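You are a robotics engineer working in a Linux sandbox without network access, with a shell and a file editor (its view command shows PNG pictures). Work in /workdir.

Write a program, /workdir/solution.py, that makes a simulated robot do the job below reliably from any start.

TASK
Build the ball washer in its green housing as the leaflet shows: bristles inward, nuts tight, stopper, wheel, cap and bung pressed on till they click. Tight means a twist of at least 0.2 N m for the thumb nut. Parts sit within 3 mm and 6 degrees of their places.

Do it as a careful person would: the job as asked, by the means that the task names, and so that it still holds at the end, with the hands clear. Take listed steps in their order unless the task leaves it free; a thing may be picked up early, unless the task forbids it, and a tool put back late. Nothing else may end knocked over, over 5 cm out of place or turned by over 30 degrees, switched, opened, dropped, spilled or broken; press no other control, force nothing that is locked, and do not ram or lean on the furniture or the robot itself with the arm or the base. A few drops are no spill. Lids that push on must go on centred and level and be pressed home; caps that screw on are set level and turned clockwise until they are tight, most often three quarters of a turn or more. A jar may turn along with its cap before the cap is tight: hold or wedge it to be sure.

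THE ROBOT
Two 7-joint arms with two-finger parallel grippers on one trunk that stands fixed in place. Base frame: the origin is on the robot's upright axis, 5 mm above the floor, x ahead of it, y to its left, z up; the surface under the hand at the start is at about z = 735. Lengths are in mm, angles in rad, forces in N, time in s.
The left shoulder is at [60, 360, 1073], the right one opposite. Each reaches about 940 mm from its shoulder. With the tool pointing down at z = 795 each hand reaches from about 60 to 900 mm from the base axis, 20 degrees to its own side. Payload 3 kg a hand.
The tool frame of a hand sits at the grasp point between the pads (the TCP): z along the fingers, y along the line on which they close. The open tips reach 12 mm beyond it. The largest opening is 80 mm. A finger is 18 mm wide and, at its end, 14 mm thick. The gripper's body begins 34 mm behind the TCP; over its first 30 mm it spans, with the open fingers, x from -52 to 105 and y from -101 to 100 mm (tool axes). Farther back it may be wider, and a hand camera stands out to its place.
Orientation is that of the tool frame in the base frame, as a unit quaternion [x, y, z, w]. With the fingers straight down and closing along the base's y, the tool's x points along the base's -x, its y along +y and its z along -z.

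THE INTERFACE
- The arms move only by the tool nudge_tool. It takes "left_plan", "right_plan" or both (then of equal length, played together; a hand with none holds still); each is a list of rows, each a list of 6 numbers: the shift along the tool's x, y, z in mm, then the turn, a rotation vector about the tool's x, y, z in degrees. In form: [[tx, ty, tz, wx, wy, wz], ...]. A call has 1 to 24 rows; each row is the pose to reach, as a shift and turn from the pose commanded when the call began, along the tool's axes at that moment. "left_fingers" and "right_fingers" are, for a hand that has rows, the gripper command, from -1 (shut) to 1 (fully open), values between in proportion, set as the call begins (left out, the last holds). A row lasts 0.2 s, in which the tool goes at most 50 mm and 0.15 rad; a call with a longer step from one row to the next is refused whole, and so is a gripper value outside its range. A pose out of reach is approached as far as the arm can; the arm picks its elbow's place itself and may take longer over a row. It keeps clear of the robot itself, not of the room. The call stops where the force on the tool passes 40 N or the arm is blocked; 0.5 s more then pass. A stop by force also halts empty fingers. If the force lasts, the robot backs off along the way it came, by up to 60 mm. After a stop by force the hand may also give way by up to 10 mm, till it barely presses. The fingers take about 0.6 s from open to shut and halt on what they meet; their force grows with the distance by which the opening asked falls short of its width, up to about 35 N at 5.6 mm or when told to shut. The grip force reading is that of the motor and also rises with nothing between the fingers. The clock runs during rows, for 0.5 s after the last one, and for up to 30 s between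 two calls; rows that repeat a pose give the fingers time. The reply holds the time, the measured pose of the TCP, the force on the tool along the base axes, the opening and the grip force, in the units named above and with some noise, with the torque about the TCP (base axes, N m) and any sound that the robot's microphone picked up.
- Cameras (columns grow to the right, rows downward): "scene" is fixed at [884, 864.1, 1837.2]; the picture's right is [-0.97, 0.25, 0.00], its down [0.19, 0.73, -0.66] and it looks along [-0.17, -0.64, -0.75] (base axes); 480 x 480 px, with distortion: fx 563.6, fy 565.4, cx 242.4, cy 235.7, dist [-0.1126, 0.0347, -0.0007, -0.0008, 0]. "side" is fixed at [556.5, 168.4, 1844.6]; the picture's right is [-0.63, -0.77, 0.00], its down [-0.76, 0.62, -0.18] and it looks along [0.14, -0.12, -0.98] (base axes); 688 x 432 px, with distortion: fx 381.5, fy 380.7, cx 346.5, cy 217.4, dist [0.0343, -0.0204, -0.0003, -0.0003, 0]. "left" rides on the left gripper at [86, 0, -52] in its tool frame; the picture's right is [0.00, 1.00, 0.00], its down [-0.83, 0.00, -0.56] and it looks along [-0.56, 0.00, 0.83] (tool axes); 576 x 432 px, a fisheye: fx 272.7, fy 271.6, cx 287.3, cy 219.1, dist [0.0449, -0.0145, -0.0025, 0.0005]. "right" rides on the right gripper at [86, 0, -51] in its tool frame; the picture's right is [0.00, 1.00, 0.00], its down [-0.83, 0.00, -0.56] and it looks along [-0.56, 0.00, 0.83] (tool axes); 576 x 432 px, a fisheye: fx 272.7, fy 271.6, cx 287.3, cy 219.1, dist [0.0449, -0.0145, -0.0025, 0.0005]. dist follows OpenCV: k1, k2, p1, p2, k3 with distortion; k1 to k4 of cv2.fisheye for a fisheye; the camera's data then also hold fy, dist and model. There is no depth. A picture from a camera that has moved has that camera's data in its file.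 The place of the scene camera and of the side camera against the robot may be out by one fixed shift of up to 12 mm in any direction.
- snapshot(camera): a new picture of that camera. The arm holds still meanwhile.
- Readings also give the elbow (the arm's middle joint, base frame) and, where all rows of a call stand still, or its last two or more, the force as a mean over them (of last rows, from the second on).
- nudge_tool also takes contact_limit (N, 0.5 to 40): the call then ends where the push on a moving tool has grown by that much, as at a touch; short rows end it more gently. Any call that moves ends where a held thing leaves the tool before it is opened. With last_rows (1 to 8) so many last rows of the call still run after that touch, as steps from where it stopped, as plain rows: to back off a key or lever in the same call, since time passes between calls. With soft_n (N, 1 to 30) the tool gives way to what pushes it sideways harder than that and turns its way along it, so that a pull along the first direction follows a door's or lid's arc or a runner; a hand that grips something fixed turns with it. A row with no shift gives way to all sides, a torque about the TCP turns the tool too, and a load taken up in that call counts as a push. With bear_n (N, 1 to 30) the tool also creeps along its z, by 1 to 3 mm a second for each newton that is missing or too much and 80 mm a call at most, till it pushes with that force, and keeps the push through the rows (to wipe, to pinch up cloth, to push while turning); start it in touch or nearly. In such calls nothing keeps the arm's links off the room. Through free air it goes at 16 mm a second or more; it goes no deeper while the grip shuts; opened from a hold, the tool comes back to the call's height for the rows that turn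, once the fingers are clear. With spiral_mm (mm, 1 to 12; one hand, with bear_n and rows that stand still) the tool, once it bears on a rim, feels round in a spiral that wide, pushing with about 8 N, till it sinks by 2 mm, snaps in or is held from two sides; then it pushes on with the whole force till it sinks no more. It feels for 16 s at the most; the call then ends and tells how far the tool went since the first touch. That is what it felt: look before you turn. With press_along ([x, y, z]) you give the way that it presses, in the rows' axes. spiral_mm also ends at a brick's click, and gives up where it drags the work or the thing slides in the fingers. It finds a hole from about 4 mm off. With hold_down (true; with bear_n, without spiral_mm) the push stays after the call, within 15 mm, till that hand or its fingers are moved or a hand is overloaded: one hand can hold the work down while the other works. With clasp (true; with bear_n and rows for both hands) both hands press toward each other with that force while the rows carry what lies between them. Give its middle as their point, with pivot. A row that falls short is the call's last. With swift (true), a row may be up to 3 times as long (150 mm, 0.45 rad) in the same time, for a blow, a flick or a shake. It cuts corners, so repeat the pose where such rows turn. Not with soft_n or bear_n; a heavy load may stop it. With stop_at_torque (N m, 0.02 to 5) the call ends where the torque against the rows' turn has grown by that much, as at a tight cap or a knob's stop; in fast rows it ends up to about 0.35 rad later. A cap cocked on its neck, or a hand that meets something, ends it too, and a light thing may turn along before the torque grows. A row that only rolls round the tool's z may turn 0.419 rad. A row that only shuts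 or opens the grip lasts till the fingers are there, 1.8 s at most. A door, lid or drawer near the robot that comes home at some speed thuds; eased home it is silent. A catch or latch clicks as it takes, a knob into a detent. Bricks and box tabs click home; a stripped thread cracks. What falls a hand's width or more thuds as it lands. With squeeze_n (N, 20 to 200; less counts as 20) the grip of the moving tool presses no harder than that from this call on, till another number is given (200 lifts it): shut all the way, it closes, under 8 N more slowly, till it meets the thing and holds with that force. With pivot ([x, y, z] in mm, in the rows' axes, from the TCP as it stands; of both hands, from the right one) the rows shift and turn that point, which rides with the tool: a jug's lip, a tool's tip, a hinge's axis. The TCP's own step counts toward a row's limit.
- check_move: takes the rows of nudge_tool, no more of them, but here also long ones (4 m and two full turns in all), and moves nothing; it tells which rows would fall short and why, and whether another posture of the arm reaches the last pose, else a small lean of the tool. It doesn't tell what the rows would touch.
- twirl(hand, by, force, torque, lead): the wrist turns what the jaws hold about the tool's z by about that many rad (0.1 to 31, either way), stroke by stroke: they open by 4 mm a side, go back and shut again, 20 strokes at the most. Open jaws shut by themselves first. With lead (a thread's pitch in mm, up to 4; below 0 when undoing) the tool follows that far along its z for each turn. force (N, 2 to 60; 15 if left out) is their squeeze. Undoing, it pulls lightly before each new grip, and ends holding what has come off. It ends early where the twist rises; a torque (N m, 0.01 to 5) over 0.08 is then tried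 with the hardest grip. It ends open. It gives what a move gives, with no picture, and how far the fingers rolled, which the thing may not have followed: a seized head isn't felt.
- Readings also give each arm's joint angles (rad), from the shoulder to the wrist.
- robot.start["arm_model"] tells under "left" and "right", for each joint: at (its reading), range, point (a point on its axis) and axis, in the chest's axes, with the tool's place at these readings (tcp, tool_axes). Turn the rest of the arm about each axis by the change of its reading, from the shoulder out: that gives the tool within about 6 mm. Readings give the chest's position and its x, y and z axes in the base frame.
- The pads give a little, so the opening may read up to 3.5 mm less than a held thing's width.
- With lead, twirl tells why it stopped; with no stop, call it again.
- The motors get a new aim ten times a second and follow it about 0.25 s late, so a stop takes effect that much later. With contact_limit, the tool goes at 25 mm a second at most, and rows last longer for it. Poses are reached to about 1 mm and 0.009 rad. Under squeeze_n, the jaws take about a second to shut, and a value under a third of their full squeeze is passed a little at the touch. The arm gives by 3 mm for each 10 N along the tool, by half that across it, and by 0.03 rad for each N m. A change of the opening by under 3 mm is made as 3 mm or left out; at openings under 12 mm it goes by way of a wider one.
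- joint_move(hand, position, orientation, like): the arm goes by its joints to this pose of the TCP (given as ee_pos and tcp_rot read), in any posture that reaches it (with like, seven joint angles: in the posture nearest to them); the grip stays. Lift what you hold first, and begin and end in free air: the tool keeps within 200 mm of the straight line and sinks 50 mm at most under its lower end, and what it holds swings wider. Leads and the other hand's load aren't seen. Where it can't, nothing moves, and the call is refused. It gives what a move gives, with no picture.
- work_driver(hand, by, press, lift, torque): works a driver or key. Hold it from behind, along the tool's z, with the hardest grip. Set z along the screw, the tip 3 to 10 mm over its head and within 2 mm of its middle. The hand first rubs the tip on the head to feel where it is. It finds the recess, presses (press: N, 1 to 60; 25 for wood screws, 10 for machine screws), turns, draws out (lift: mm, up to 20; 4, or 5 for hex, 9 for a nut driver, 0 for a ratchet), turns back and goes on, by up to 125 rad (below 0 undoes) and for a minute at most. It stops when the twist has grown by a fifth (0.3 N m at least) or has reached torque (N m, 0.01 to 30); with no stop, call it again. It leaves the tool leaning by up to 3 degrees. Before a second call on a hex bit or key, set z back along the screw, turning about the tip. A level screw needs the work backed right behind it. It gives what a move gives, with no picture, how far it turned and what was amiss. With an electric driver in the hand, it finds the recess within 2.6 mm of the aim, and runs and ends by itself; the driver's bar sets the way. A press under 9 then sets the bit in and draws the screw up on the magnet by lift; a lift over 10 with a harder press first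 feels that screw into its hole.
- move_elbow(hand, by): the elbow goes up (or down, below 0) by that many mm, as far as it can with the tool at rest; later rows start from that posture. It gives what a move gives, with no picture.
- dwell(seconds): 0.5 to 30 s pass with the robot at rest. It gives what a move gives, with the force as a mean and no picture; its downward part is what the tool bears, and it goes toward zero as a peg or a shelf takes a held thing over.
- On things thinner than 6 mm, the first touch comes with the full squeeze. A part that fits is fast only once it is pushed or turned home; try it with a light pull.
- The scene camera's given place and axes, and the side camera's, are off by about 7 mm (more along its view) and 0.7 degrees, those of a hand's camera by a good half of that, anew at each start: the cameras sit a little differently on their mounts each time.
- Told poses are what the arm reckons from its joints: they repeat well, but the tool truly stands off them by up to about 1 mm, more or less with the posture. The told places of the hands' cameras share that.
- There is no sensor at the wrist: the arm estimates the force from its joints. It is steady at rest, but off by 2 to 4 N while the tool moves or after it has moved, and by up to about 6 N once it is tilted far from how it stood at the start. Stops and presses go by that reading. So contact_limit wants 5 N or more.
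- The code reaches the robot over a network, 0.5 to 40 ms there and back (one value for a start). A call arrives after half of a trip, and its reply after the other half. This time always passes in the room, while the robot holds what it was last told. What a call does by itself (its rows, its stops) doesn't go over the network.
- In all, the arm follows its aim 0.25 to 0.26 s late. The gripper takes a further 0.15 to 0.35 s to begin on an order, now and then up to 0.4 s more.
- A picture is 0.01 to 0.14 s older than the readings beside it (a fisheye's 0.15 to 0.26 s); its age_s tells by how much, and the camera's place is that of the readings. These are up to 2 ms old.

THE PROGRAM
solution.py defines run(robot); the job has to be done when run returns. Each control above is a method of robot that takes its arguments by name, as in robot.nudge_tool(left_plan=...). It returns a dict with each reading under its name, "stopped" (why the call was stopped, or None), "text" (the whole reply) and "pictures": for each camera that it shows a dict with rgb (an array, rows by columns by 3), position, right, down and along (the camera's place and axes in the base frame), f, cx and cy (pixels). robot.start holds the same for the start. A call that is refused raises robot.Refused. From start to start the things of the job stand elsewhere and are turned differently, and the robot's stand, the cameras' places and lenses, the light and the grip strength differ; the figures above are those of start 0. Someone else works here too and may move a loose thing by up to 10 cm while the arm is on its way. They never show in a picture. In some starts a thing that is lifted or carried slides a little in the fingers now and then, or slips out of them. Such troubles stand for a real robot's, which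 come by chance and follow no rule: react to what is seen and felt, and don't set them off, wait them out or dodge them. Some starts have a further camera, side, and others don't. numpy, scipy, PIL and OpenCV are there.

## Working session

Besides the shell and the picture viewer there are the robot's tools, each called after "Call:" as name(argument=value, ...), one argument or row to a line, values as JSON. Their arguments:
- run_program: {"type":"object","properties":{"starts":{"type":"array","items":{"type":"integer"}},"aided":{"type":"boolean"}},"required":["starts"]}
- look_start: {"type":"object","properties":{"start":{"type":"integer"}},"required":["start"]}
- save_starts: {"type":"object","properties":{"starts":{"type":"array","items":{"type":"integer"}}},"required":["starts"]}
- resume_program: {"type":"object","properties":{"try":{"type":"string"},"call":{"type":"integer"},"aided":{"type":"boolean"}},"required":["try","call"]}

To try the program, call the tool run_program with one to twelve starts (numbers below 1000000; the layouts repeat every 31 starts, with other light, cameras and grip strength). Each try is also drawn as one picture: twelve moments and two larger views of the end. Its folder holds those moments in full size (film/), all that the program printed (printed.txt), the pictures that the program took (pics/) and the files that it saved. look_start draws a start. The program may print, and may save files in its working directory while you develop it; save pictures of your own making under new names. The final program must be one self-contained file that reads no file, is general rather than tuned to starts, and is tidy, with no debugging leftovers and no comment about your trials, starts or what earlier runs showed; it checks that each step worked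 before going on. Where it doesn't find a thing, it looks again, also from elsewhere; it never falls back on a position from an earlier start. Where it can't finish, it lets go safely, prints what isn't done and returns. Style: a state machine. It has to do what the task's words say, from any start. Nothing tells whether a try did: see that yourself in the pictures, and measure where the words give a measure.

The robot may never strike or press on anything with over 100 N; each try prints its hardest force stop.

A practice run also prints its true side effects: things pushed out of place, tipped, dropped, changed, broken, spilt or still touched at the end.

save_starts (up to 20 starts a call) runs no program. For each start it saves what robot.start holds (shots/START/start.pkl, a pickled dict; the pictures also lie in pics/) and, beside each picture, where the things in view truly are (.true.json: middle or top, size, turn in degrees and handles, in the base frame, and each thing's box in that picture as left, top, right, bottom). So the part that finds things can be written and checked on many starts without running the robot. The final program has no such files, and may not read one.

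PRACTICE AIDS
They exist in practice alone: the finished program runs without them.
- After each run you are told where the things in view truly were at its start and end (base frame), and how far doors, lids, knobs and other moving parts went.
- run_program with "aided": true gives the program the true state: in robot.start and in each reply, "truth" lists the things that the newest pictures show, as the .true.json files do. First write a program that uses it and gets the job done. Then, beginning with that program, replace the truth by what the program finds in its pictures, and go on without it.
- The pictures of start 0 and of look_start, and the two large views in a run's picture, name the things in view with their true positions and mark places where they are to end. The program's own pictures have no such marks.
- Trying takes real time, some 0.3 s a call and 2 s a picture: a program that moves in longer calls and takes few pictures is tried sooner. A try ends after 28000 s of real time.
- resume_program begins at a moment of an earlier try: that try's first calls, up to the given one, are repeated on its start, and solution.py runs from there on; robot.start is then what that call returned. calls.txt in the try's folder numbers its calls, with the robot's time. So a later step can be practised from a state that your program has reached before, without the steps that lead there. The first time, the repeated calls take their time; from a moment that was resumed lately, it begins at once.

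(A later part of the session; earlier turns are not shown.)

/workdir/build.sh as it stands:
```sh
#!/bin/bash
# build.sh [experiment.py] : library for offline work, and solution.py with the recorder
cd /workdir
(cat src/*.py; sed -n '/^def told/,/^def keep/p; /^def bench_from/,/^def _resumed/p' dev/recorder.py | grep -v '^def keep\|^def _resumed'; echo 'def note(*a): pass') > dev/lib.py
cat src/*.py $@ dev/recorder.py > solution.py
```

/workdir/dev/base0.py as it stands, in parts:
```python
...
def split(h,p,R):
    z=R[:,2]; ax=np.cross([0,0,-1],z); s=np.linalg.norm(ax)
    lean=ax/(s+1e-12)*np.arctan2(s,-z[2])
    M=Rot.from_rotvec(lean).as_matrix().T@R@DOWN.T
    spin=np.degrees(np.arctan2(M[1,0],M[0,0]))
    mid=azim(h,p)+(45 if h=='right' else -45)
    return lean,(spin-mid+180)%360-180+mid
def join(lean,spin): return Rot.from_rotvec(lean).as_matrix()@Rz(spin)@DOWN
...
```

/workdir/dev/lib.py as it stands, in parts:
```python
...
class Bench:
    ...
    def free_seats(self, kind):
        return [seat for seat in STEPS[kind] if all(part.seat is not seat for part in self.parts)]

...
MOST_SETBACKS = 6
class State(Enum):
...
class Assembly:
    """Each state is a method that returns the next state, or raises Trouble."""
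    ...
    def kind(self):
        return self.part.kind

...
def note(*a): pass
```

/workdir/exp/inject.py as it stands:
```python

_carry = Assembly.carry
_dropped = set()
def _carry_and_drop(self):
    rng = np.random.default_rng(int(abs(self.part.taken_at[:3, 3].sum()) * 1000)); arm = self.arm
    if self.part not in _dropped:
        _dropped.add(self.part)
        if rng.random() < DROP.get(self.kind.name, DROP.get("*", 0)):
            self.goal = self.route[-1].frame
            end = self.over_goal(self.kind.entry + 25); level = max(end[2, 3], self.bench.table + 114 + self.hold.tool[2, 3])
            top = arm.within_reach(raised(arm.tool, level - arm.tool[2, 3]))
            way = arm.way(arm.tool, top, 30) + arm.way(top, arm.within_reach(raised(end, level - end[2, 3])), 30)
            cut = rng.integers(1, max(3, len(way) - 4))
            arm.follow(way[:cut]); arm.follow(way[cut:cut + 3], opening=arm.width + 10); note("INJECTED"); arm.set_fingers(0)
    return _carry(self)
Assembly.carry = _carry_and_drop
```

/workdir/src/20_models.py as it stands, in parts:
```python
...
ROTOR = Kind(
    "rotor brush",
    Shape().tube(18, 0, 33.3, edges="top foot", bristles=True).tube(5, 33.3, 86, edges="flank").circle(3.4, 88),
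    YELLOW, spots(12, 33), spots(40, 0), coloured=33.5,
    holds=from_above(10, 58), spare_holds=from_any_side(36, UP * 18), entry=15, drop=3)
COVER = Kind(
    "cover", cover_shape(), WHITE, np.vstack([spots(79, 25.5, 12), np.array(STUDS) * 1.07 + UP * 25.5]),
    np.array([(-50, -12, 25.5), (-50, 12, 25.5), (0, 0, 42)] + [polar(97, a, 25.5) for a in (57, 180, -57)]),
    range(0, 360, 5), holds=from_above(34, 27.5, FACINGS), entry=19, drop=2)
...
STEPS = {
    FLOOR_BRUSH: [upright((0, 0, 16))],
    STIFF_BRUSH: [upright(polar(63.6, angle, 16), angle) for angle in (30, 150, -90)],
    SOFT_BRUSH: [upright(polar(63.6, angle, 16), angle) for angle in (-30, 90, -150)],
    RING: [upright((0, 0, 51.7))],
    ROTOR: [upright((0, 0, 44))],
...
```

```bash
cd /workdir; ls runs/032_start40 runs/032_start40/film | tr '\n' ' '; grep -h -B2 -A1 'verify.*-3\.[0-9]\]' runs/032_*/notes.txt | cut -c1-100; grep -E 'stroke|turn|verify' runs/032_start40/notes.txt | awk '/stroke/{printf "\n%s %s %s: ",$3,$4,$5} /turn/{gsub(/[(,]/,"",$8); printf "%s%s ", ($3=="True"?"":"*"), substr($8,3)}'
```

```text
runs/032_start40: calls.txt film film.png kept.pkl notes.txt pics printed.txt rec.pkl solution.py states.pkl  runs/032_start40/film: 00_0s.png 01_52s.png 02_105s.png 03_218s.png 04_348s.png 05_531s.png 06_768s.png 07_944s.png 08_1168s.png 09_1518s.png 10_1871s.png 11_2195s.png [467] goal [-0.9, 0.3, -0.2] 0.62
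[471] insert 0.0 4.84 [6.1, -0.4, -3.0]
[475] verify [0.0, 0.1, -3.0] 0.48 0.73
[491] verify [0.6, 0.1, 0.6] 2.32 0.79
--
[928] turn True 25.2 [-5.2, 2.5, 1.1] (824.0, 43.0, [0])
[933] turn True 24.8 [-1.1, 4.0, 1.3] (824.0, 41.0, [0])
[937] verify [-0.5, 0.5, -3.6] 0.6 0.71
[951] verify [-0.0, 0.5, -0.7] 0.4 0.72

r26@18/35 6.8 45.0: 0.0 9.0 9.0 9.0 9.0 9.0 9.0 9.0 9.0 8.0 8.0 8.0 8.0 8.0 8.0 8.0 8.0 7.0 7.0 7.0 7.0 7.0 7.0 7.0 7.0 6.0 6.0 6.0 6.0 6.0 6.0 6.0 6.0 5.0 5.0 5.0 5.0 5.0 5.0 5.0 5.0 4.0 4.0 
r26@16/0 1.4 150.0: 9.0 9.0 8.0 8.0 8.0 7.0 7.0 6.0 6.0 6.0 5.0 5.0 4.0 
l26@16/0 1.4 150.0: 9.0 9.0 9.0 8.0 8.0 7.0 7.0 6.0 6.0 6.0 5.0 5.0 4.0 
r26@18/35 6.8 45.0: 4.0 4.0 4.0 4.0 4.0 4.0 4.0 4.0 4.0 4.0 4.0 4.0 *4.0 *4.0 *4.0 4.0 4.0 4.0 
r26@16/0 1.4 150.0: 4.0 4.0 4.0 4.0 *4.0 *4.0 *4.0 4.0 4.0 4.0 
l26@16/0 1.4 150.0: 4.0 4.0 4.0 4.0 *4.0 *4.0 *4.0 4.0 4.0 4.0 
```

View /workdir/runs/032_start40/film.png

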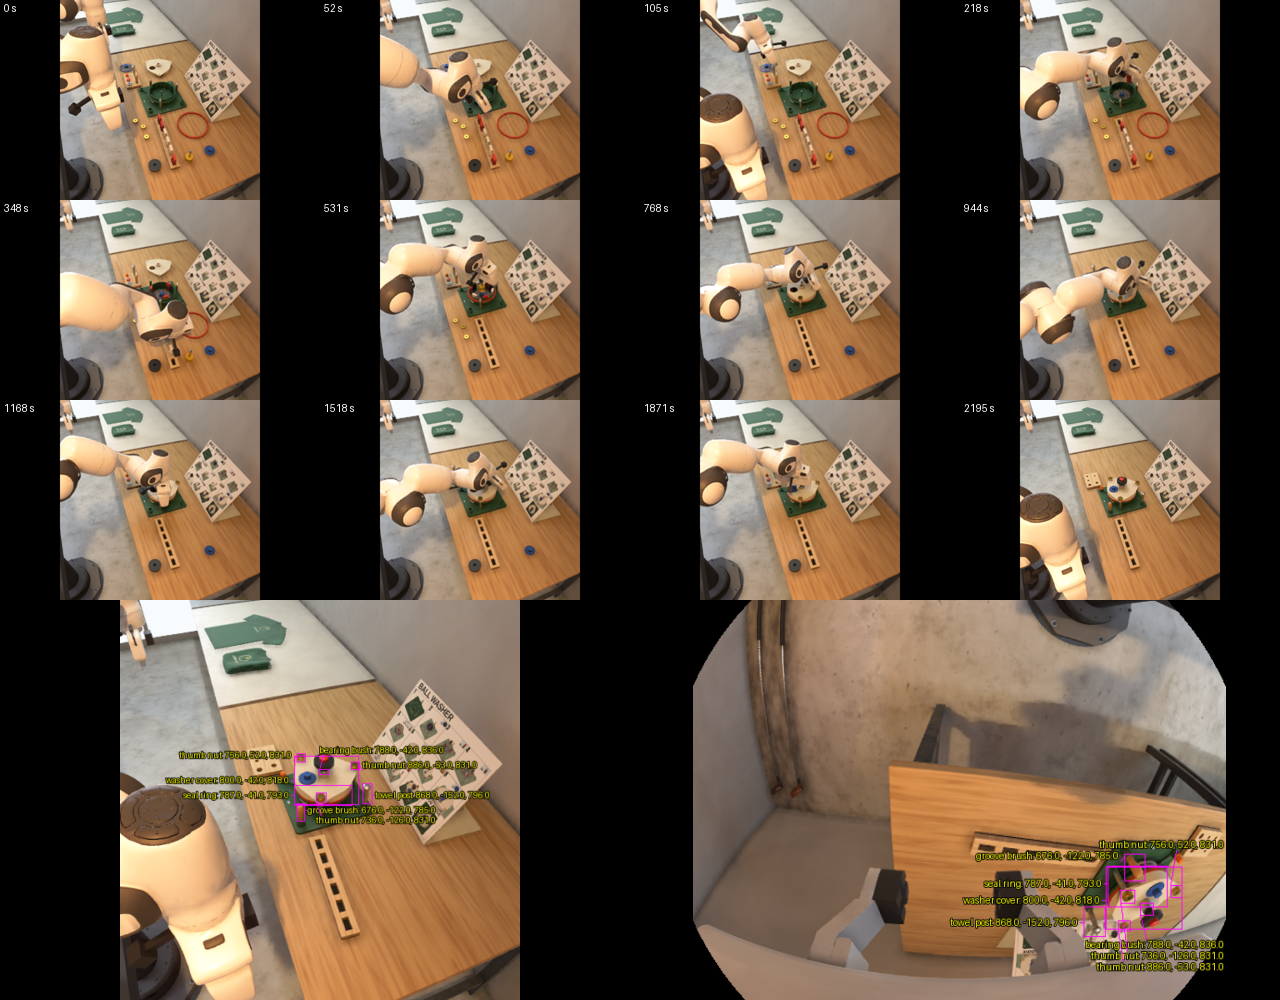

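```bash
cd /workdir; cat >> exp/inject.py <<'E'
_finish = Assembly.finish
def _skip(self):
    if self.part and not self.arm.load and self.setbacks[self.part] >= MOST_SETBACKS and self.kind not in (COVER, ROTOR) and self.part in self.bench.parts:
        note("GIVEUP", self.kind.name); self.bench.parts.remove(self.part)
        if len(STEPS[self.kind]) > 1:
            free = self.bench.free_seats(self.kind)[:1]; STEPS[self.kind] = [s for s in STEPS[self.kind] if not any(s is f for f in free)]
        return State.CHOOSE
    return _finish(self)
Assembly.finish = _skip
_print = print
def print(*a, **k):
    if k or not str(a[0]).split(":")[0].endswith(")"): _print(*a, **k)
E
cat > exp/cfg.py <<'E'
LAST=99
DROP={"*":0.6,"stiff brush":0.1,"soft brush":0.2,"thumb nut":0.35}
E
./build.sh exp/cfg.py exp/inject.py; python -c "import solution"
```

```text
(no output)
```

Call:
run_program(
  starts=[31,34,35,36,37,41,43,45,50,52,54,61],
  aided=true,
)

```text
start 31: the program ran to its end; ended at 2067 s after 1186 calls; force stops 0; side effects: none; picture: runs/033_start31/film.png
truly, at the start (base frame, mm): floor brush middle [687.0, 342.0, 751.0], turned -103.0 degrees; stiff brush middle [672.0, -232.0, 774.0], turned -98.0 degrees; soft brush middle [659.0, -325.0, 774.0], turned -98.0 degrees; stiff brush middle [665.0, -278.0, 774.0], turned -98.0 degrees; soft brush middle [652.0, -372.0, 774.0], turned -98.0 degrees; stiff brush middle [639.0, -465.0, 774.0], turned -98.0 degrees; soft brush middle [646.0, -418.0, 774.0], turned -98.0 degrees; rotor brush middle [762.0, -459.0, 781.0], turned -105.0 degrees; seal ring middle [822.0, -322.0, 742.0], turned -95.0 degrees; washer cover middle [875.0, 222.0, 758.0], turned -112.0 degrees; bearing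 bush middle [631.0, 119.0, 756.0], turned -78.0 degrees; towel post middle [663.0, 209.0, 792.0], turned -78.0 degrees; groove brush middle [678.0, 136.0, 781.0], turned -78.0 degrees; thumb nut middle [592.0, -159.0, 744.0], turned -77.0 degrees; thumb nut middle [559.0, -215.0, 744.0], turned -80.0 degrees; thumb nut middle [579.0, -367.0, 744.0], turned -128.0 degrees
truly, at the end (base frame, mm): floor brush middle [771.0, -42.0, 767.0], turned -177.0 degrees; stiff brush middle [830.0, -17.0, 785.0], turned -66.0 degrees; soft brush middle [823.0, -79.0, 785.0], turned -126.0 degrees; stiff brush middle [765.0, -105.0, 785.0], turned 174.0 degrees; soft brush middle [777.0, 20.0, 785.0], turned -5.0 degrees; stiff brush middle [720.0, -5.0, 785.0], turned 55.0 degrees; soft brush middle [714.0, -68.0, 785.0], turned 115.0 degrees; rotor brush middle [771.0, -43.0, 825.0], turned -75.0 degrees; seal ring middle [771.0, -43.0, 794.0], turned -61.0 degrees; washer cover middle [782.0, -44.0, 819.0], turned -96.0 degrees; bearing bush middle [631.0, 119.0, 756.0], turned -78.0 degrees; towel post middle [663.0, 209.0, 792.0], turned -78.0 degrees; groove brush middle [678.0, 136.0, 781.0], turned -78.0 degrees; thumb nut middle [739.0, 51.0, 832.0], turned -55.0 degrees; thumb nut middle [870.0, -53.0, 832.0], turned 127.0 degrees; thumb nut middle [720.0, -127.0, 832.0], turned -84.0 degrees
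   Assembly(robot).run()
    ~~~~~~~~~~~~~~~~~~~^^
  File "solution.py", line 1629, in run
    state = getattr(self, state.name.lower())()
  File "solution.py", line 1942, in press
    self.fingertips_on(self.part)
    ~~~~~~~~~~~~~~~~~~^^^^^^^^^^^
  File "solution.py", line 1767, in fingertips_on
    self.arm = take.arm
               ^^^^^^^^
AttributeError: 'Part' object has no attribute 'arm'

cpu 92 calls 1187

start 34: the program ran to its end; ended at 2515 s after 1405 calls; force stops 1, the hardest at 40 N; side effects: none; picture: runs/033_start34/film.png
truly, at the start (base frame, mm): floor brush middle [654.0, 398.0, 746.0], turned -98.0 degrees; stiff brush middle [660.0, -214.0, 769.0], turned -98.0 degrees; soft brush middle [647.0, -307.0, 769.0], turned -98.0 degrees; stiff brush middle [654.0, -261.0, 769.0], turned -98.0 degrees; soft brush middle [640.0, -354.0, 769.0], turned -98.0 degrees; stiff brush middle [627.0, -447.0, 769.0], turned -98.0 degrees; soft brush middle [634.0, -400.0, 769.0], turned -98.0 degrees; rotor brush middle [717.0, -480.0, 776.0], turned -64.0 degrees; seal ring middle [794.0, -287.0, 737.0], turned -94.0 degrees; washer cover middle [834.0, 241.0, 754.0], turned -96.0 degrees; bearing bush middle [582.0, 189.0, 751.0], turned -98.0 degrees; towel post middle [643.0, 263.0, 787.0], turned -98.0 degrees; groove brush middle [632.0, 188.0, 776.0], turned -98.0 degrees; thumb nut middle [570.0, -66.0, 739.0], turned -71.0 degrees; thumb nut middle [573.0, -189.0, 739.0], turned -115.0 degrees; thumb nut middle [587.0, -301.0, 739.0], turned -100.0 degrees
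truly, at the end (base frame, mm): floor brush middle [756.0, -25.0, 762.0], turned 179.0 degrees; stiff brush middle [749.0, -88.0, 780.0], turned 174.0 degrees; soft brush middle [806.0, -63.0, 780.0], turned -126.0 degrees; stiff brush middle [812.0, 1.0, 780.0], turned -66.0 degrees; soft brush middle [762.0, 38.0, 780.0], turned -6.0 degrees; stiff brush middle [704.0, 12.0, 780.0], turned 54.0 degrees; soft brush middle [697.0, -50.0, 780.0], turned 114.0 degrees; rotor brush middle [755.0, -25.0, 820.0], turned 31.0 degrees; seal ring middle [755.0, -25.0, 789.0], turned -49.0 degrees; washer cover middle [767.0, -27.0, 815.0], turned -96.0 degrees; bearing bush middle [582.0, 189.0, 751.0], turned -98.0 degrees; towel post middle [643.0, 263.0, 787.0], turned -98.0 degrees; groove brush middle [632.0, 188.0, 776.0], turned -98.0 degrees; thumb nut middle [704.0, -110.0, 827.0], turned -30.0 degrees; thumb nut middle [723.0, 69.0, 827.0], turned -114.0 degrees; thumb nut middle [854.0, -35.0, 827.0], turned 118.0 degrees
   Assembly(robot).run()
    ~~~~~~~~~~~~~~~~~~~^^
  File "solution.py", line 1629, in run
    state = getattr(self, state.name.lower())()
  File "solution.py", line 1942, in press
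    self.fingertips_on(self.part)
    ~~~~~~~~~~~~~~~~~~^^^^^^^^^^^
  File "solution.py", line 1767, in fingertips_on
    self.arm = take.arm
               ^^^^^^^^
AttributeError: 'Part' object has no attribute 'arm'

cpu 223 calls 1406

start 35: the program ran to its end; ended at 1242 s after 683 calls; force stops 0; side effects: none; picture: runs/033_start35/film.png
truly, at the start (base frame, mm): floor brush middle [763.0, 268.0, 752.0], turned -89.0 degrees; stiff brush middle [630.0, -326.0, 775.0], turned -102.0 degrees; soft brush middle [611.0, -418.0, 775.0], turned -102.0 degrees; stiff brush middle [620.0, -372.0, 775.0], turned -102.0 degrees; soft brush middle [602.0, -464.0, 775.0], turned -102.0 degrees; stiff brush middle [583.0, -556.0, 775.0], turned -102.0 degrees; soft brush middle [592.0, -510.0, 775.0], turned -102.0 degrees; rotor brush middle [687.0, -579.0, 782.0], turned -105.0 degrees; seal ring middle [771.0, -416.0, 743.0], turned -107.0 degrees; washer cover middle [926.0, 130.0, 760.0], turned -105.0 degrees; bearing bush middle [653.0, 65.0, 757.0], turned -94.0 degrees; towel post middle [709.0, 143.0, 793.0], turned -94.0 degrees; groove brush middle [704.0, 68.0, 782.0], turned -94.0 degrees; thumb nut middle [599.0, -202.0, 745.0], turned -86.0 degrees; thumb nut middle [582.0, -266.0, 745.0], turned -80.0 degrees; thumb nut middle [513.0, -392.0, 745.0], turned -79.0 degrees
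truly, at the end (base frame, mm): floor brush middle [777.0, -148.0, 768.0], turned -163.0 degrees; stiff brush middle [761.0, -209.0, 786.0], turned 167.0 degrees; soft brush middle [717.0, -165.0, 786.0], turned 105.0 degrees; stiff brush middle [838.0, -131.0, 786.0], turned -74.0 degrees; soft brush middle [822.0, -192.0, 786.0], turned -134.0 degrees; stiff brush middle [732.0, -103.0, 786.0], turned 46.0 degrees; soft brush middle [792.0, -87.0, 786.0], turned -15.0 degrees; rotor brush middle [777.0, -148.0, 826.0], turned 55.0 degrees; seal ring middle [777.0, -148.0, 795.0], turned -77.0 degrees; washer cover middle [936.0, 133.0, 760.0], turned -105.0 degrees; bearing bush middle [654.0, 64.0, 757.0], turned -94.0 degrees; towel post middle [709.0, 143.0, 793.0], turned -91.0 degrees; groove brush middle [704.0, 68.0, 782.0], turned -94.0 degrees; thumb nut middle [599.0, -202.0, 745.0], turned -86.0 degrees; thumb nut middle [582.0, -266.0, 745.0], turned -80.0 degrees; thumb nut middle [513.0, -392.0, 745.0], turned -79.0 degrees
Not done: cover, thumb nut, stopper, bearing bush, wheel, groove brush, towel post, cap, bung
cpu 315 calls 684

start 36: the program ran to its end; ended at 2781 s after 1580 calls; force stops 0; side effects: none; picture: runs/033_start36/film.png
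truly, at the start (base frame, mm): floor brush middle [658.0, 428.0, 745.0], turned -99.0 degrees; stiff brush middle [641.0, -197.0, 768.0], turned -91.0 degrees; soft brush middle [639.0, -291.0, 768.0], turned -91.0 degrees; stiff brush middle [640.0, -244.0, 768.0], turned -91.0 degrees; soft brush middle [638.0, -338.0, 768.0], turned -91.0 degrees; stiff brush middle [636.0, -432.0, 768.0], turned -91.0 degrees; soft brush middle [637.0, -385.0, 768.0], turned -91.0 degrees; rotor brush middle [738.0, -408.0, 775.0], turned -75.0 degrees; seal ring middle [812.0, -225.0, 735.0], turned -92.0 degrees; washer cover middle [841.0, 307.0, 752.0], turned -92.0 degrees; bearing bush middle [601.0, 213.0, 750.0], turned -87.0 degrees; towel post middle [647.0, 298.0, 786.0], turned -87.0 degrees; groove brush middle [651.0, 223.0, 775.0], turned -87.0 degrees; thumb nut middle [630.0, -137.0, 738.0], turned -109.0 degrees; thumb nut middle [546.0, -141.0, 738.0], turned -115.0 degrees; thumb nut middle [541.0, -203.0, 738.0], turned -124.0 degrees
truly, at the end (base frame, mm): floor brush middle [755.0, 11.0, 761.0], turned 85.0 degrees; stiff brush middle [812.0, 38.0, 779.0], turned -64.0 degrees; soft brush middle [760.0, 74.0, 779.0], turned -5.0 degrees; stiff brush middle [750.0, -52.0, 779.0], turned 176.0 degrees; soft brush middle [807.0, -24.0, 779.0], turned -124.0 degrees; stiff brush middle [703.0, 47.0, 779.0], turned 56.0 degrees; soft brush middle [697.0, -16.0, 779.0], turned 117.0 degrees; rotor brush middle [755.0, 11.0, 819.0], turned -55.0 degrees; seal ring middle [754.0, 11.0, 787.0], turned -65.0 degrees; washer cover middle [766.0, 10.0, 813.0], turned -94.0 degrees; bearing bush middle [601.0, 213.0, 750.0], turned -87.0 degrees; towel post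 middle [642.0, 301.0, 786.0], turned -87.0 degrees; groove brush middle [645.0, 220.0, 775.0], turned -92.0 degrees; thumb nut middle [706.0, -75.0, 825.0], turned -105.0 degrees; thumb nut middle [853.0, 3.0, 825.0], turned 41.0 degrees; thumb nut middle [720.0, 104.0, 825.0], turned 66.0 degrees
   Assembly(robot).run()
    ~~~~~~~~~~~~~~~~~~~^^
  File "solution.py", line 1629, in run
    state = getattr(self, state.name.lower())()
  File "solution.py", line 1942, in press
    self.fingertips_on(self.part)
    ~~~~~~~~~~~~~~~~~~^^^^^^^^^^^
  File "solution.py", line 1767, in fingertips_on
    self.arm = take.arm
               ^^^^^^^^
AttributeError: 'Part' object has no attribute 'arm'

cpu 249 calls 1581

start 37: the program ran to its end; ended at 2285 s after 1325 calls; force stops 0; side effects: none; picture: runs/033_start37/film.png
truly, at the start (base frame, mm): floor brush middle [593.0, 556.0, 762.0], turned -83.0 degrees; stiff brush middle [685.0, -67.0, 785.0], turned -83.0 degrees; soft brush middle [697.0, -160.0, 785.0], turned -83.0 degrees; stiff brush middle [691.0, -114.0, 785.0], turned -83.0 degrees; soft brush middle [702.0, -207.0, 785.0], turned -83.0 degrees; stiff brush middle [714.0, -300.0, 785.0], turned -83.0 degrees; soft brush middle [708.0, -254.0, 785.0], turned -83.0 degrees; rotor brush middle [773.0, -286.0, 792.0], turned -87.0 degrees; seal ring middle [840.0, -116.0, 753.0], turned -94.0 degrees; washer cover middle [798.0, 459.0, 770.0], turned -75.0 degrees; bearing bush middle [550.0, 292.0, 767.0], turned -87.0 degrees; towel post middle [596.0, 376.0, 803.0], turned -87.0 degrees; groove brush middle [600.0, 301.0, 792.0], turned -87.0 degrees; thumb nut middle [599.0, 10.0, 755.0], turned -83.0 degrees; thumb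 nut middle [584.0, -42.0, 755.0], turned -53.0 degrees; thumb nut middle [583.0, -151.0, 755.0], turned -89.0 degrees
truly, at the end (base frame, mm): stiff brush middle [684.0, 156.0, 796.0], turned 67.0 degrees; soft brush middle [733.0, 194.0, 796.0], turned 8.0 degrees; stiff brush middle [792.0, 169.0, 796.0], turned -53.0 degrees; soft brush middle [799.0, 107.0, 796.0], turned -112.0 degrees; soft brush middle [692.0, 93.0, 796.0], turned 128.0 degrees; rotor brush middle [741.0, 132.0, 836.0], turned -58.0 degrees; seal ring middle [741.0, 131.0, 805.0], turned -65.0 degrees; washer cover middle [753.0, 132.0, 831.0], turned -83.0 degrees; bearing bush middle [550.0, 292.0, 767.0], turned -87.0 degrees; towel post middle [596.0, 376.0, 803.0], turned -87.0 degrees; groove brush middle [600.0, 301.0, 792.0], turned -87.0 degrees; thumb nut middle [712.0, 37.0, 843.0], turned -34.0 degrees; thumb nut middle [689.0, 215.0, 843.0], turned -34.0 degrees; thumb nut middle [840.0, 144.0, 843.0], turned -28.0 degrees; hatch stopper middle [691.0, 125.0, 844.0], turned -83.0 degrees; hand wheel middle [622.0, -266.0, 763.0], turned -85.0 degrees
   Assembly(robot).run()
    ~~~~~~~~~~~~~~~~~~~^^
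  File "solution.py", line 1629, in run
    state = getattr(self, state.name.lower())()
  File "solution.py", line 1942, in press
    self.fingertips_on(self.part)
    ~~~~~~~~~~~~~~~~~~^^^^^^^^^^^
  File "solution.py", line 1767, in fingertips_on
    self.arm = take.arm
               ^^^^^^^^
AttributeError: 'Part' object has no attribute 'arm'

cpu 156 calls 1326

start 41: the program ran to its end; ended at 4488 s after 2400 calls; force stops 0; side effects: bw button on the floor; picture: runs/033_start41/film.png
truly, at the start (base frame, mm): floor brush middle [669.0, 308.0, 759.0], turned -100.0 degrees; stiff brush middle [604.0, -312.0, 782.0], turned -105.0 degrees; soft brush middle [580.0, -403.0, 782.0], turned -105.0 degrees; stiff brush middle [592.0, -358.0, 782.0], turned -105.0 degrees; soft brush middle [568.0, -448.0, 782.0], turned -105.0 degrees; stiff brush middle [543.0, -539.0, 782.0], turned -105.0 degrees; soft brush middle [555.0, -494.0, 782.0], turned -105.0 degrees; rotor brush middle [669.0, -478.0, 789.0], turned -87.0 degrees; seal ring middle [752.0, -363.0, 750.0], turned -101.0 degrees; washer cover middle [868.0, 177.0, 767.0], turned -96.0 degrees; bearing bush middle [605.0, 103.0, 764.0], turned -97.0 degrees; towel post middle [665.0, 178.0, 800.0], turned -97.0 degrees; groove brush middle [655.0, 104.0, 789.0], turned -97.0 degrees; thumb nut middle [546.0, -143.0, 752.0], turned -131.0 degrees; thumb nut middle [535.0, -309.0, 752.0], turned -109.0 degrees; thumb nut middle [628.0, -257.0, 752.0], turned -93.0 degrees
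truly, at the end (base frame, mm): stiff brush middle [798.0, -86.0, 793.0], turned -71.0 degrees; soft brush middle [677.0, -124.0, 793.0], turned 108.0 degrees; stiff brush middle [725.0, -167.0, 793.0], turned 168.0 degrees; soft brush middle [784.0, -147.0, 793.0], turned -131.0 degrees; stiff brush middle [690.0, -62.0, 793.0], turned 47.0 degrees; soft brush middle [751.0, -43.0, 793.0], turned -11.0 degrees; rotor brush middle [738.0, -105.0, 833.0], turned -59.0 degrees; seal ring middle [737.0, -105.0, 802.0], turned -70.0 degrees; washer cover middle [749.0, -108.0, 828.0], turned -102.0 degrees; bearing bush middle [737.0, -105.0, 845.0], turned -114.0 degrees; towel post middle [807.0, -222.0, 805.0], turned 76.0 degrees; groove brush middle [620.0, -116.0, 765.0], turned 1.0 degrees; thumb nut middle [834.0, -126.0, 840.0], turned -140.0 degrees; thumb nut middle [715.0, -9.0, 840.0], turned -101.0 degrees; thumb nut middle [678.0, -184.0, 840.0], turned -61.0 degrees; hatch stopper middle [688.0, -95.0, 840.0], turned -55.0 degrees
The ball washer is built.
cpu 650 calls 2401

start 43: the program ran to its end; ended at 2582 s after 1405 calls; force stops 0; side effects: none; picture: runs/033_start43/film.png
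truly, at the start (base frame, mm): floor brush middle [688.0, 345.0, 751.0], turned -88.0 degrees; stiff brush middle [621.0, -287.0, 774.0], turned -101.0 degrees; soft brush middle [604.0, -379.0, 774.0], turned -101.0 degrees; stiff brush middle [612.0, -333.0, 774.0], turned -101.0 degrees; soft brush middle [595.0, -426.0, 774.0], turned -101.0 degrees; stiff brush middle [577.0, -518.0, 774.0], turned -101.0 degrees; soft brush middle [586.0, -472.0, 774.0], turned -101.0 degrees; rotor brush middle [658.0, -555.0, 781.0], turned -106.0 degrees; seal ring middle [765.0, -364.0, 741.0], turned -116.0 degrees; washer cover middle [919.0, 143.0, 758.0], turned -104.0 degrees; bearing bush middle [607.0, 122.0, 756.0], turned -110.0 degrees; towel post middle [682.0, 183.0, 792.0], turned -110.0 degrees; groove brush middle [656.0, 112.0, 781.0], turned -110.0 degrees; thumb nut middle [557.0, -227.0, 744.0], turned -92.0 degrees; thumb nut middle [533.0, -283.0, 744.0], turned -113.0 degrees; thumb nut middle [542.0, -419.0, 744.0], turned -93.0 degrees
truly, at the end (base frame, mm): floor brush middle [761.0, 144.0, 751.0], turned -131.0 degrees; stiff brush middle [811.0, -87.0, 785.0], turned -71.0 degrees; soft brush middle [691.0, -127.0, 785.0], turned 109.0 degrees; stiff brush middle [740.0, -169.0, 785.0], turned 168.0 degrees; soft brush middle [799.0, -148.0, 785.0], turned -131.0 degrees; soft brush middle [763.0, -45.0, 785.0], turned -11.0 degrees; rotor brush middle [751.0, -107.0, 822.0], turned -180.0 degrees; seal ring middle [751.0, -107.0, 793.0], turned -90.0 degrees; washer cover middle [763.0, -110.0, 819.0], turned -101.0 degrees; bearing bush middle [607.0, 122.0, 756.0], turned -110.0 degrees; towel post middle [680.0, 180.0, 792.0],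 turned -109.0 degrees; groove brush middle [656.0, 112.0, 781.0], turned -110.0 degrees; thumb nut middle [693.0, -187.0, 832.0], turned -63.0 degrees; thumb nut middle [728.0, -11.0, 832.0], turned -106.0 degrees; thumb nut middle [848.0, -126.0, 832.0], turned 144.0 degrees; hatch stopper middle [701.0, -98.0, 833.0], turned -80.0 degrees
   Assembly(robot).run()
    ~~~~~~~~~~~~~~~~~~~^^
  File "solution.py", line 1629, in run
    state = getattr(self, state.name.lower())()
  File "solution.py", line 1942, in press
    self.fingertips_on(self.part)
    ~~~~~~~~~~~~~~~~~~^^^^^^^^^^^
  File "solution.py", line 1767, in fingertips_on
    self.arm = take.arm
               ^^^^^^^^
AttributeError: 'Part' object has no attribute 'arm'

cpu 275 calls 1406

start 45: the program ran to its end; ended at 2304 s after 1261 calls; force stops 0; side effects: none; picture: runs/033_start45/film.png
truly, at the start (base frame, mm): floor brush middle [714.0, 271.0, 755.0], turned -97.0 degrees; stiff brush middle [623.0, -270.0, 778.0], turned -108.0 degrees; soft brush middle [594.0, -359.0, 778.0], turned -108.0 degrees; stiff brush middle [608.0, -314.0, 778.0], turned -108.0 degrees; soft brush middle [579.0, -404.0, 778.0], turned -108.0 degrees; stiff brush middle [550.0, -493.0, 778.0], turned -108.0 degrees; soft brush middle [565.0, -448.0, 778.0], turned -108.0 degrees; rotor brush middle [626.0, -568.0, 785.0], turned -97.0 degrees; seal ring middle [741.0, -375.0, 746.0], turned -103.0 degrees; washer cover middle [872.0, 171.0, 762.0], turned -102.0 degrees; bearing bush middle [618.0, 96.0, 760.0], turned -115.0 degrees; towel post middle [698.0, 148.0, 796.0], turned -115.0 degrees; groove brush middle [666.0, 80.0, 785.0], turned -115.0 degrees; thumb nut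 middle [512.0, -187.0, 748.0], turned -97.0 degrees; thumb nut middle [527.0, -255.0, 748.0], turned -133.0 degrees; thumb nut middle [503.0, -339.0, 748.0], turned -87.0 degrees
truly, at the end (base frame, mm): floor brush middle [738.0, -127.0, 771.0], turned -132.0 degrees; stiff brush middle [722.0, -188.0, 789.0], turned 165.0 degrees; soft brush middle [754.0, -66.0, 789.0], turned -14.0 degrees; stiff brush middle [798.0, -110.0, 789.0], turned -74.0 degrees; soft brush middle [782.0, -171.0, 789.0], turned -135.0 degrees; stiff brush middle [693.0, -83.0, 789.0], turned 45.0 degrees; soft brush middle [677.0, -143.0, 789.0], turned 105.0 degrees; rotor brush middle [738.0, -127.0, 829.0], turned -170.0 degrees; seal ring middle [738.0, -127.0, 798.0], turned -73.0 degrees; washer cover middle [749.0, -131.0, 823.0], turned -105.0 degrees; bearing bush middle [618.0, 96.0, 760.0], turned -115.0 degrees; towel post middle [698.0, 148.0, 796.0], turned -115.0 degrees; groove brush middle [666.0, 80.0, 785.0], turned -115.0 degrees; thumb nut middle [833.0, -152.0, 836.0], turned -124.0 degrees; thumb nut middle [720.0, -30.0, 836.0], turned -141.0 degrees; thumb nut middle [674.0, -203.0, 836.0], turned -46.0 degrees
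   Assembly(robot).run()
    ~~~~~~~~~~~~~~~~~~~^^
  File "solution.py", line 1629, in run
    state = getattr(self, state.name.lower())()
  File "solution.py", line 1942, in press
    self.fingertips_on(self.part)
    ~~~~~~~~~~~~~~~~~~^^^^^^^^^^^
  File "solution.py", line 1767, in fingertips_on
    self.arm = take.arm
               ^^^^^^^^
AttributeError: 'Part' object has no attribute 'arm'

cpu 203 calls 1262

start 50: the program ran to its end; ended at 2141 s after 1142 calls; force stops 1, the hardest at 40 N; side effects: bw nut on the floor; picture: runs/033_start50/film.png
truly, at the start (base frame, mm): floor brush middle [787.0, 7.0, 746.0], turned -131.0 degrees; stiff brush middle [474.0, -512.0, 769.0], turned -128.0 degrees; soft brush middle [415.0, -585.0, 769.0], turned -128.0 degrees; stiff brush middle [444.0, -548.0, 769.0], turned -128.0 degrees; soft brush middle [386.0, -622.0, 769.0], turned -128.0 degrees; stiff brush middle [327.0, -696.0, 769.0], turned -128.0 degrees; soft brush middle [357.0, -659.0, 769.0], turned -128.0 degrees; rotor brush middle [362.0, -785.0, 776.0], turned -113.0 degrees; seal ring middle [562.0, -682.0, 736.0], turned -116.0 degrees; washer cover middle [896.0, -225.0, 753.0], turned -109.0 degrees; bearing bush middle [613.0, -183.0, 751.0], turned -122.0 degrees; towel post middle [699.0, -141.0, 787.0], turned -122.0 degrees; groove brush middle [659.0, -204.0, 776.0], turned -122.0 degrees; thumb nut middle [407.0, -476.0, 739.0], turned -132.0 degrees; thumb nut middle [439.0, -405.0, 739.0], turned -164.0 degrees; thumb nut middle [365.0, -455.0, 739.0], turned -113.0 degrees
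truly, at the end (base frame, mm): floor brush middle [640.0, -420.0, 762.0], turned -13.0 degrees; stiff brush middle [603.0, -471.0, 780.0], turned 144.0 degrees; soft brush middle [577.0, -412.0, 780.0], turned 84.0 degrees; stiff brush middle [703.0, -426.0, 780.0], turned -95.0 degrees; soft brush middle [665.0, -477.0, 780.0], turned -156.0 degrees; stiff brush middle [614.0, -362.0, 780.0], turned 23.0 degrees; soft brush middle [676.0, -369.0, 780.0], turned -36.0 degrees; rotor brush middle [640.0, -419.0, 820.0], turned -65.0 degrees; seal ring middle [639.0, -419.0, 788.0], turned -79.0 degrees; washer cover middle [649.0, -426.0, 814.0], turned -126.0 degrees; bearing bush middle [613.0, -183.0, 751.0], turned -122.0 degrees; towel post middle [699.0, -141.0, 787.0], turned -122.0 degrees; groove brush middle [659.0, -204.0, 776.0], turned -122.0 degrees; thumb nut middle [-209.0, -1371.0, 5.0], turned 106.0 degrees; thumb nut middle [658.0, -322.0, 826.0], turned 172.0 degrees; thumb nut middle [719.0, -478.0, 826.0], turned -78.0 degrees
   Assembly(robot).run()
    ~~~~~~~~~~~~~~~~~~~^^
  File "solution.py", line 1629, in run
    state = getattr(self, state.name.lower())()
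  File "solution.py", line 1942, in press
    self.fingertips_on(self.part)
    ~~~~~~~~~~~~~~~~~~^^^^^^^^^^^
  File "solution.py", line 1767, in fingertips_on
    self.arm = take.arm
               ^^^^^^^^
AttributeError: 'Part' object has no attribute 'arm'

cpu 294 calls 1143

start 52: the program ran to its end; ended at 4653 s after 2418 calls; force stops 0; side effects: bw button on the floor; picture: runs/033_start52/film.png
truly, at the start (base frame, mm): floor brush middle [719.0, 398.0, 750.0], turned -69.0 degrees; stiff brush middle [644.0, -199.0, 773.0], turned -92.0 degrees; soft brush middle [641.0, -293.0, 773.0], turned -92.0 degrees; stiff brush middle [642.0, -246.0, 773.0], turned -92.0 degrees; soft brush middle [639.0, -340.0, 773.0], turned -92.0 degrees; stiff brush middle [635.0, -434.0, 773.0], turned -92.0 degrees; soft brush middle [637.0, -387.0, 773.0], turned -92.0 degrees; rotor brush middle [723.0, -445.0, 780.0], turned -90.0 degrees; seal ring middle [783.0, -298.0, 741.0], turned -98.0 degrees; washer cover middle [933.0, 209.0, 758.0], turned -112.0 degrees; bearing bush middle [633.0, 144.0, 755.0], turned -98.0 degrees; towel post middle [694.0, 219.0, 791.0], turned -98.0 degrees; groove brush middle [684.0, 144.0, 780.0], turned -98.0 degrees; thumb nut middle [586.0, -178.0, 743.0], turned -92.0 degrees; thumb nut middle [580.0, -264.0, 743.0], turned -107.0 degrees; thumb nut middle [573.0, -314.0, 743.0], turned -103.0 degrees
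truly, at the end (base frame, mm): floor brush middle [764.0, -43.0, 766.0], turned -122.0 degrees; stiff brush middle [756.0, -105.0, 784.0], turned 172.0 degrees; soft brush middle [649.0, -200.0, 770.0], turned 38.0 degrees; stiff brush middle [822.0, -19.0, 784.0], turned -68.0 degrees; soft brush middle [813.0, -81.0, 784.0], turned -128.0 degrees; stiff brush middle [714.0, -4.0, 784.0], turned 52.0 degrees; soft brush middle [706.0, -67.0, 784.0], turned 112.0 degrees; rotor brush middle [764.0, -44.0, 824.0], turned -77.0 degrees; seal ring middle [763.0, -43.0, 793.0], turned -68.0 degrees; washer cover middle [777.0, -45.0, 819.0], turned -98.0 degrees; bearing bush middle [764.0, -43.0, 836.0], turned -118.0 degrees; towel post middle [841.0, -154.0, 796.0], turned -158.0 degrees; groove brush middle [650.0, -120.0, 785.0], turned -128.0 degrees; thumb nut middle [734.0, 51.0, 831.0], turned -63.0 degrees; thumb nut middle [710.0, -126.0, 831.0], turned -109.0 degrees; thumb nut middle [862.0, -56.0, 831.0], turned 107.0 degrees
The ball washer is built.
cpu 870 calls 2419

start 54: the program ran to its end; ended at 4935 s after 2763 calls; force stops 0; side effects: none; picture: runs/033_start54/film.png
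truly, at the start (base frame, mm): floor brush middle [739.0, 323.0, 763.0], turned -113.0 degrees; stiff brush middle [623.0, -305.0, 786.0], turned -99.0 degrees; soft brush middle [609.0, -398.0, 786.0], turned -99.0 degrees; stiff brush middle [616.0, -352.0, 786.0], turned -99.0 degrees; soft brush middle [601.0, -444.0, 786.0], turned -99.0 degrees; stiff brush middle [586.0, -537.0, 786.0], turned -99.0 degrees; soft brush middle [594.0, -491.0, 786.0], turned -99.0 degrees; rotor brush middle [677.0, -474.0, 793.0], turned -105.0 degrees; seal ring middle [766.0, -342.0, 753.0], turned -99.0 degrees; washer cover middle [910.0, 182.0, 770.0], turned -104.0 degrees; bearing bush middle [631.0, 125.0, 768.0], turned -108.0 degrees; towel post middle [704.0, 188.0, 804.0], turned -108.0 degrees; groove brush middle [681.0, 116.0, 793.0], turned -108.0 degrees; thumb nut middle [576.0, -241.0, 756.0], turned -110.0 degrees; thumb nut middle [531.0, -295.0, 756.0], turned -95.0 degrees; thumb nut middle [530.0, -356.0, 756.0], turned -96.0 degrees
truly, at the end (base frame, mm): floor brush middle [761.0, -95.0, 779.0], turned -155.0 degrees; stiff brush middle [749.0, -157.0, 797.0], turned 168.0 degrees; soft brush middle [809.0, -137.0, 797.0], turned -132.0 degrees; stiff brush middle [822.0, -75.0, 797.0], turned -70.0 degrees; soft brush middle [774.0, -33.0, 797.0], turned -11.0 degrees; stiff brush middle [715.0, -53.0, 797.0], turned 48.0 degrees; soft brush middle [701.0, -115.0, 797.0], turned 108.0 degrees; rotor brush middle [762.0, -95.0, 837.0], turned -113.0 degrees; seal ring middle [762.0, -95.0, 805.0], turned -62.0 degrees; washer cover middle [774.0, -97.0, 831.0], turned -102.0 degrees; bearing bush middle [762.0, -95.0, 849.0], turned -121.0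 degrees; towel post middle [776.0, 182.0, 758.0], turned -18.0 degrees; groove brush middle [643.0, -165.0, 798.0], turned -125.0 degrees; thumb nut middle [859.0, -115.0, 844.0], turned 42.0 degrees; thumb nut middle [703.0, -175.0, 844.0], turned -58.0 degrees; thumb nut middle [739.0, 1.0, 850.0], turned 118.0 degrees
The ball washer is built.
cpu 765 calls 2764

start 61: the program ran to its end; ended at 793 s after 442 calls; force stops 0; side effects: none; picture: runs/033_start61/film.png
truly, at the start (base frame, mm): floor brush middle [703.0, 382.0, 747.0], turned -102.0 degrees; stiff brush middle [676.0, -213.0, 770.0], turned -92.0 degrees; soft brush middle [672.0, -307.0, 770.0], turned -92.0 degrees; stiff brush middle [674.0, -260.0, 770.0], turned -92.0 degrees; soft brush middle [671.0, -354.0, 770.0], turned -92.0 degrees; stiff brush middle [667.0, -448.0, 770.0], turned -92.0 degrees; soft brush middle [669.0, -401.0, 770.0], turned -92.0 degrees; rotor brush middle [773.0, -424.0, 777.0], turned -85.0 degrees; seal ring middle [817.0, -273.0, 738.0], turned -97.0 degrees; washer cover middle [907.0, 281.0, 755.0], turned -84.0 degrees; bearing bush middle [651.0, 180.0, 752.0], turned -95.0 degrees; towel post middle [708.0, 257.0, 788.0], turned -95.0 degrees; groove brush middle [702.0, 183.0, 777.0], turned -95.0 degrees; thumb nut middle [628.0, -92.0, 740.0], turned -96.0 degrees; thumb nut middle [594.0, -224.0, 740.0], turned -78.0 degrees; thumb nut middle [576.0, -276.0, 740.0], turned -134.0 degrees
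truly, at the end (base frame, mm): floor brush middle [792.0, -25.0, 763.0], turned 173.0 degrees; stiff brush middle [850.0, 0.0, 781.0], turned -66.0 degrees; soft brush middle [672.0, -307.0, 770.0], turned -92.0 degrees; stiff brush middle [612.0, -30.0, 741.0], turned 161.0 degrees; soft brush middle [671.0, -353.0, 770.0], turned -92.0 degrees; stiff brush middle [741.0, 12.0, 781.0], turned 54.0 degrees; soft brush middle [669.0, -400.0, 770.0], turned -92.0 degrees; rotor brush middle [773.0, -424.0, 777.0], turned -85.0 degrees; seal ring middle [817.0, -273.0, 738.0], turned -97.0 degrees; washer cover middle [907.0, 281.0, 755.0], turned -84.0 degrees; bearing bush middle [651.0, 180.0, 752.0], turned -95.0 degrees; towel post middle [708.0, 257.0, 788.0], turned -95.0 degrees; groove brush middle [702.0, 183.0, 777.0], turned -95.0 degrees; thumb nut middle [628.0, -92.0, 740.0], turned -96.0 degrees; thumb nut middle [594.0, -224.0, 740.0], turned -78.0 degrees; thumb nut middle [576.0, -276.0, 740.0], turned -134.0 degrees
Not done: stiff brush, soft brush, seal ring, rotor brush, cover, thumb nut, stopper, bearing bush, wheel, groove brush, towel post, cap, bung
cpu 162 calls 443
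```

```bash
cd /workdir; cat > dev/story.py <<'E'
# story.py glob : one line for each part that had trouble
import sys,glob,re
AB={'it slipped out of the fingers':'slip','it is nowhere to be seen':'NOWHERE','it lay too awkwardly to be picked up':'drawn','it is no longer where it was':'gone',"it doesn't sit in its place":'NOSIT'}
for f in sorted(glob.glob(f'/workdir/runs/{sys.argv[1]}*/notes.txt')):
    print(f.split('/')[-2][4:],end=': ');cur=[];k=None
    for l in open(f):
        m=re.match(r'\[(\d+)\] (\S+) ?(.*)',l)
        if not m: continue
        c,t,r=m.groups()
        if t=='==':
            n=r.split(' [')[0].split()[0]
            if n!=k and cur: print(k.upper(),' '.join(cur),end=' | ');cur=[]
            k=n
            if '>' in r: cur.append(f"h{r.count('>')}")
        elif t=='INJECTED': cur.append(f'inj@{c}')
        elif t=='TROUBLE':
            w=r.split(' [')[0].split(' ',1)[1];w=AB.get(w,f'<{w}>')
            if not(w=='slip' and cur and cur[-1][:3]=='inj'): cur.append(f'{w}@{c}' if not cur or not cur[-1].startswith(w) else w[:2]+'"')
        elif t=='hunt':
            x=re.findall(r'-?\d+\.?\d*',r);cur.append(f"{x[3].lstrip('0')}/{float(x[7]):.0f}")
        elif t in('GIVEUP','crash','press','replan'): cur.append(t)
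    print(k.upper() if cur else '',' '.join(cur))
E
python dev/story.py 033; grep -h -A9 '== stopper' runs/033_*/notes.txt | grep -E 'insert|push|spiral' | cut -d' ' -f2- | tr '\n' ';' | cut -c1-1200
```

```text
start31: FLOOR inj@110 .81/9 | STOPPER inj@1122 1.16/0 crash
start34: FLOOR inj@111 .83/0 | STIFF replan | SEAL inj@401 1.17/19 <the right hand met something>@436 | ROTOR inj@490 1.0/91 h1 | COVER inj@603 1.19/0 | STOPPER gone@1294 1.18/0 inj@1336 1.17/0 crash
start35: ROTOR inj@366 1.01/91 h1 | COVER slip@488 1.19/0 <the left hand met something>@533 1.38/0 <the left hand met something>@581 1.4/0 <the left hand met something>@625 1.38/0 <the left hand met something>@661 <t"
start36: FLOOR inj@105 .85/15 replan | SOFT inj@347 .95/90 h1 | SEAL inj@476 1.41/0 | ROTOR inj@553 1.01/92 h1 | THUMB inj@739 .85/14 NOSIT@814 .75/177 h1 | STOPPER gone@1459 1.19/0 inj@1511 1.17/0 crash
start37: SOFT inj@285 .88/85 h2 | THUMB inj@593 .91/0 inj@718 .92/0 | STOPPER inj@1253 1.18/0 crash
start41: FLOOR inj@112 1.04/0 | SEAL inj@416 1.19/0 | COVER inj@527 1.16/0 | THUMB inj@647 .99/0 | STOPPER inj@1165 1.12/0 | WHEEL inj@1283 .88/0 | GROOVE inj@1363 .42/0 .44/60 .75/87 drawn@1470 .8/87 drawn@1509 .68/87 drawn@1551 .7/87 drawn@1592 .68/87 drawn@1629 GIVEUP | TOWEL inj@1651 NOSIT@1684 .66/92 .69/84 drawn@1741 .83/84 drawn@1779 .81/84 h2 | CAP inj@1928 .23/149 .33/35 .19/0 NOWHERE@2121 .27/143 .25/164 .28/46 .26/11 .35/100 NOWHERE@2354 GIVEUP |  
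start43: FLOOR inj@104 1.15/169 drawn@144 1.29/172 drawn@183 1.21/179 drawn@224 1.29/178 drawn@263 1.39/179 drawn@303 GIVEUP | STIFF slip@338 .95/4 | ROTOR inj@591 .83/92 h1 | STOPPER slip@1291 1.43/0 inj@1336 1.19/0 crash
start45: FLOOR gone@91 .83/2 inj@140 .81/0 | SOFT slip@328 .94/22 slip@443 .98/0 | ROTOR inj@558 .87/92 h1 <the left arm was stopped on its way>@640 1.0/0 | STOPPER crash
start50: SEAL inj@330 1.16/18 | THUMB inj@465 .95/0 inj@547 .94/0 gone@623 .36/9 NOWHERE@761 NO" GIVEUP | STOPPER crash
start52: SOFT inj@290 .58/88 .35/90 .45/91 .4/90 .6/89 .29/92 .36/86 .42/92 .72/0 gone@540 .5/92 .67/91 .65/90 .43/79 .38/87 .59/86 .51/62 .63/92 .21/71 .2/87 .43/79 .34/79 .29/94 NOWHERE@844 .53/87 .6/91 h1 gone@905 GIVEUP | ROTOR inj@960 .95/89 h1 | STOPPER inj@1692 1.18/0 | CAP inj@1904 .58/164 .19/30 .34/26 .31/0 NOWHERE@2101 .19/32 .34/142 .31/9 .17/0 NOWHERE@2318 GIVEUP | BUNG inj@2342 .98/0
start54: STIFF slip@152 1.15/0 gone@188 1.09/0 | SEAL inj@436 1.18/19 | ROTOR inj@518 .82/92 h1 | COVER inj@634 1.21/0 | THUMB inj@725 .99/0 inj@813 .85/0 NOSIT@893 .73/0 NOSIT@973 .85/0 NOSIT@1053 .98/0 NOSIT@1136 1.01/0 NOSIT@1207 GIVEUP | BEARING inj@1618 .76/0 | WHEEL inj@1709 .93/44 | TOWEL inj@1846 .71/87 drawn@1892 .61/87 .53/84 .37/78 .46/92 .33/92 .64/88 .41/92 .28/81 .47/87 .34/99 .29/101 .41/95 .49/119 .42/87 .62/89 .45/89 .47/90 .37/73 .37/135 NOWHERE@2333 GIVEUP | CAP gone@2345 1.1/0 gone@2393 1.3/0 gone@2443 1.28/0 gone@2492 1.27/0 gone@2539 1.31/0 gone@2585 GIVEUP | BUNG gone@2601 .97/0 inj@2648 .84/102 h1
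start61: FLOOR inj@111 .81/16 | STIFF inj@279 1.02/89 h2 <the left hand met something>@347 1.02/89 h2 <the left hand met something>@424 <there is no room to put it down>@425 <t" <there is no room to put it down>@427 <t" <there is no room to put it down>@429 <t"
insert 0.0 4.77 [1.7, -0.4, 1.5];push 2.37 [-12.2, -7.1, 25.6] False;insert 0.0 4.84 [-1.1, 0.2, 0.1];push 2.14 [-15.2, -10.6, 25.3] False;insert 0.0 5.08 [0.7, -0.7, 0.0];push 2.38 [-14.5, -10.3, 25.1] False;insert 0.0 4.47 [0.4, 0.7, 0.8];push 0.08 [-11.4, -9.2, 24.1] False;insert 0.0 1.65 [-0.9, -1.2, 0.6];push 0.15 [-12.4, -7.6, 26.0] True;insert 0.0 4.81 [0.8, -0.8, 4.4];push 2.31 [-12.9, -7.0, 26.4] False;insert 0.0 3.7 [0.1, -0.8, 1.4];push 1.6 [-12.0, -6.6, 26.0] False;insert 0.0 4.95 [0.8, -0.7, -3.1];push 3.15 [-14.9, 1.8, 23.6] False;insert 0.0 1.51 [0.5, -4.1, 1.9];push 0.41 [-6.4, -7.2, 25.5] True;insert 0.0 1.52 [0.3, -0.5, 1.1];push -0.48 [-8.8, -5.2, 25.3] True;
```

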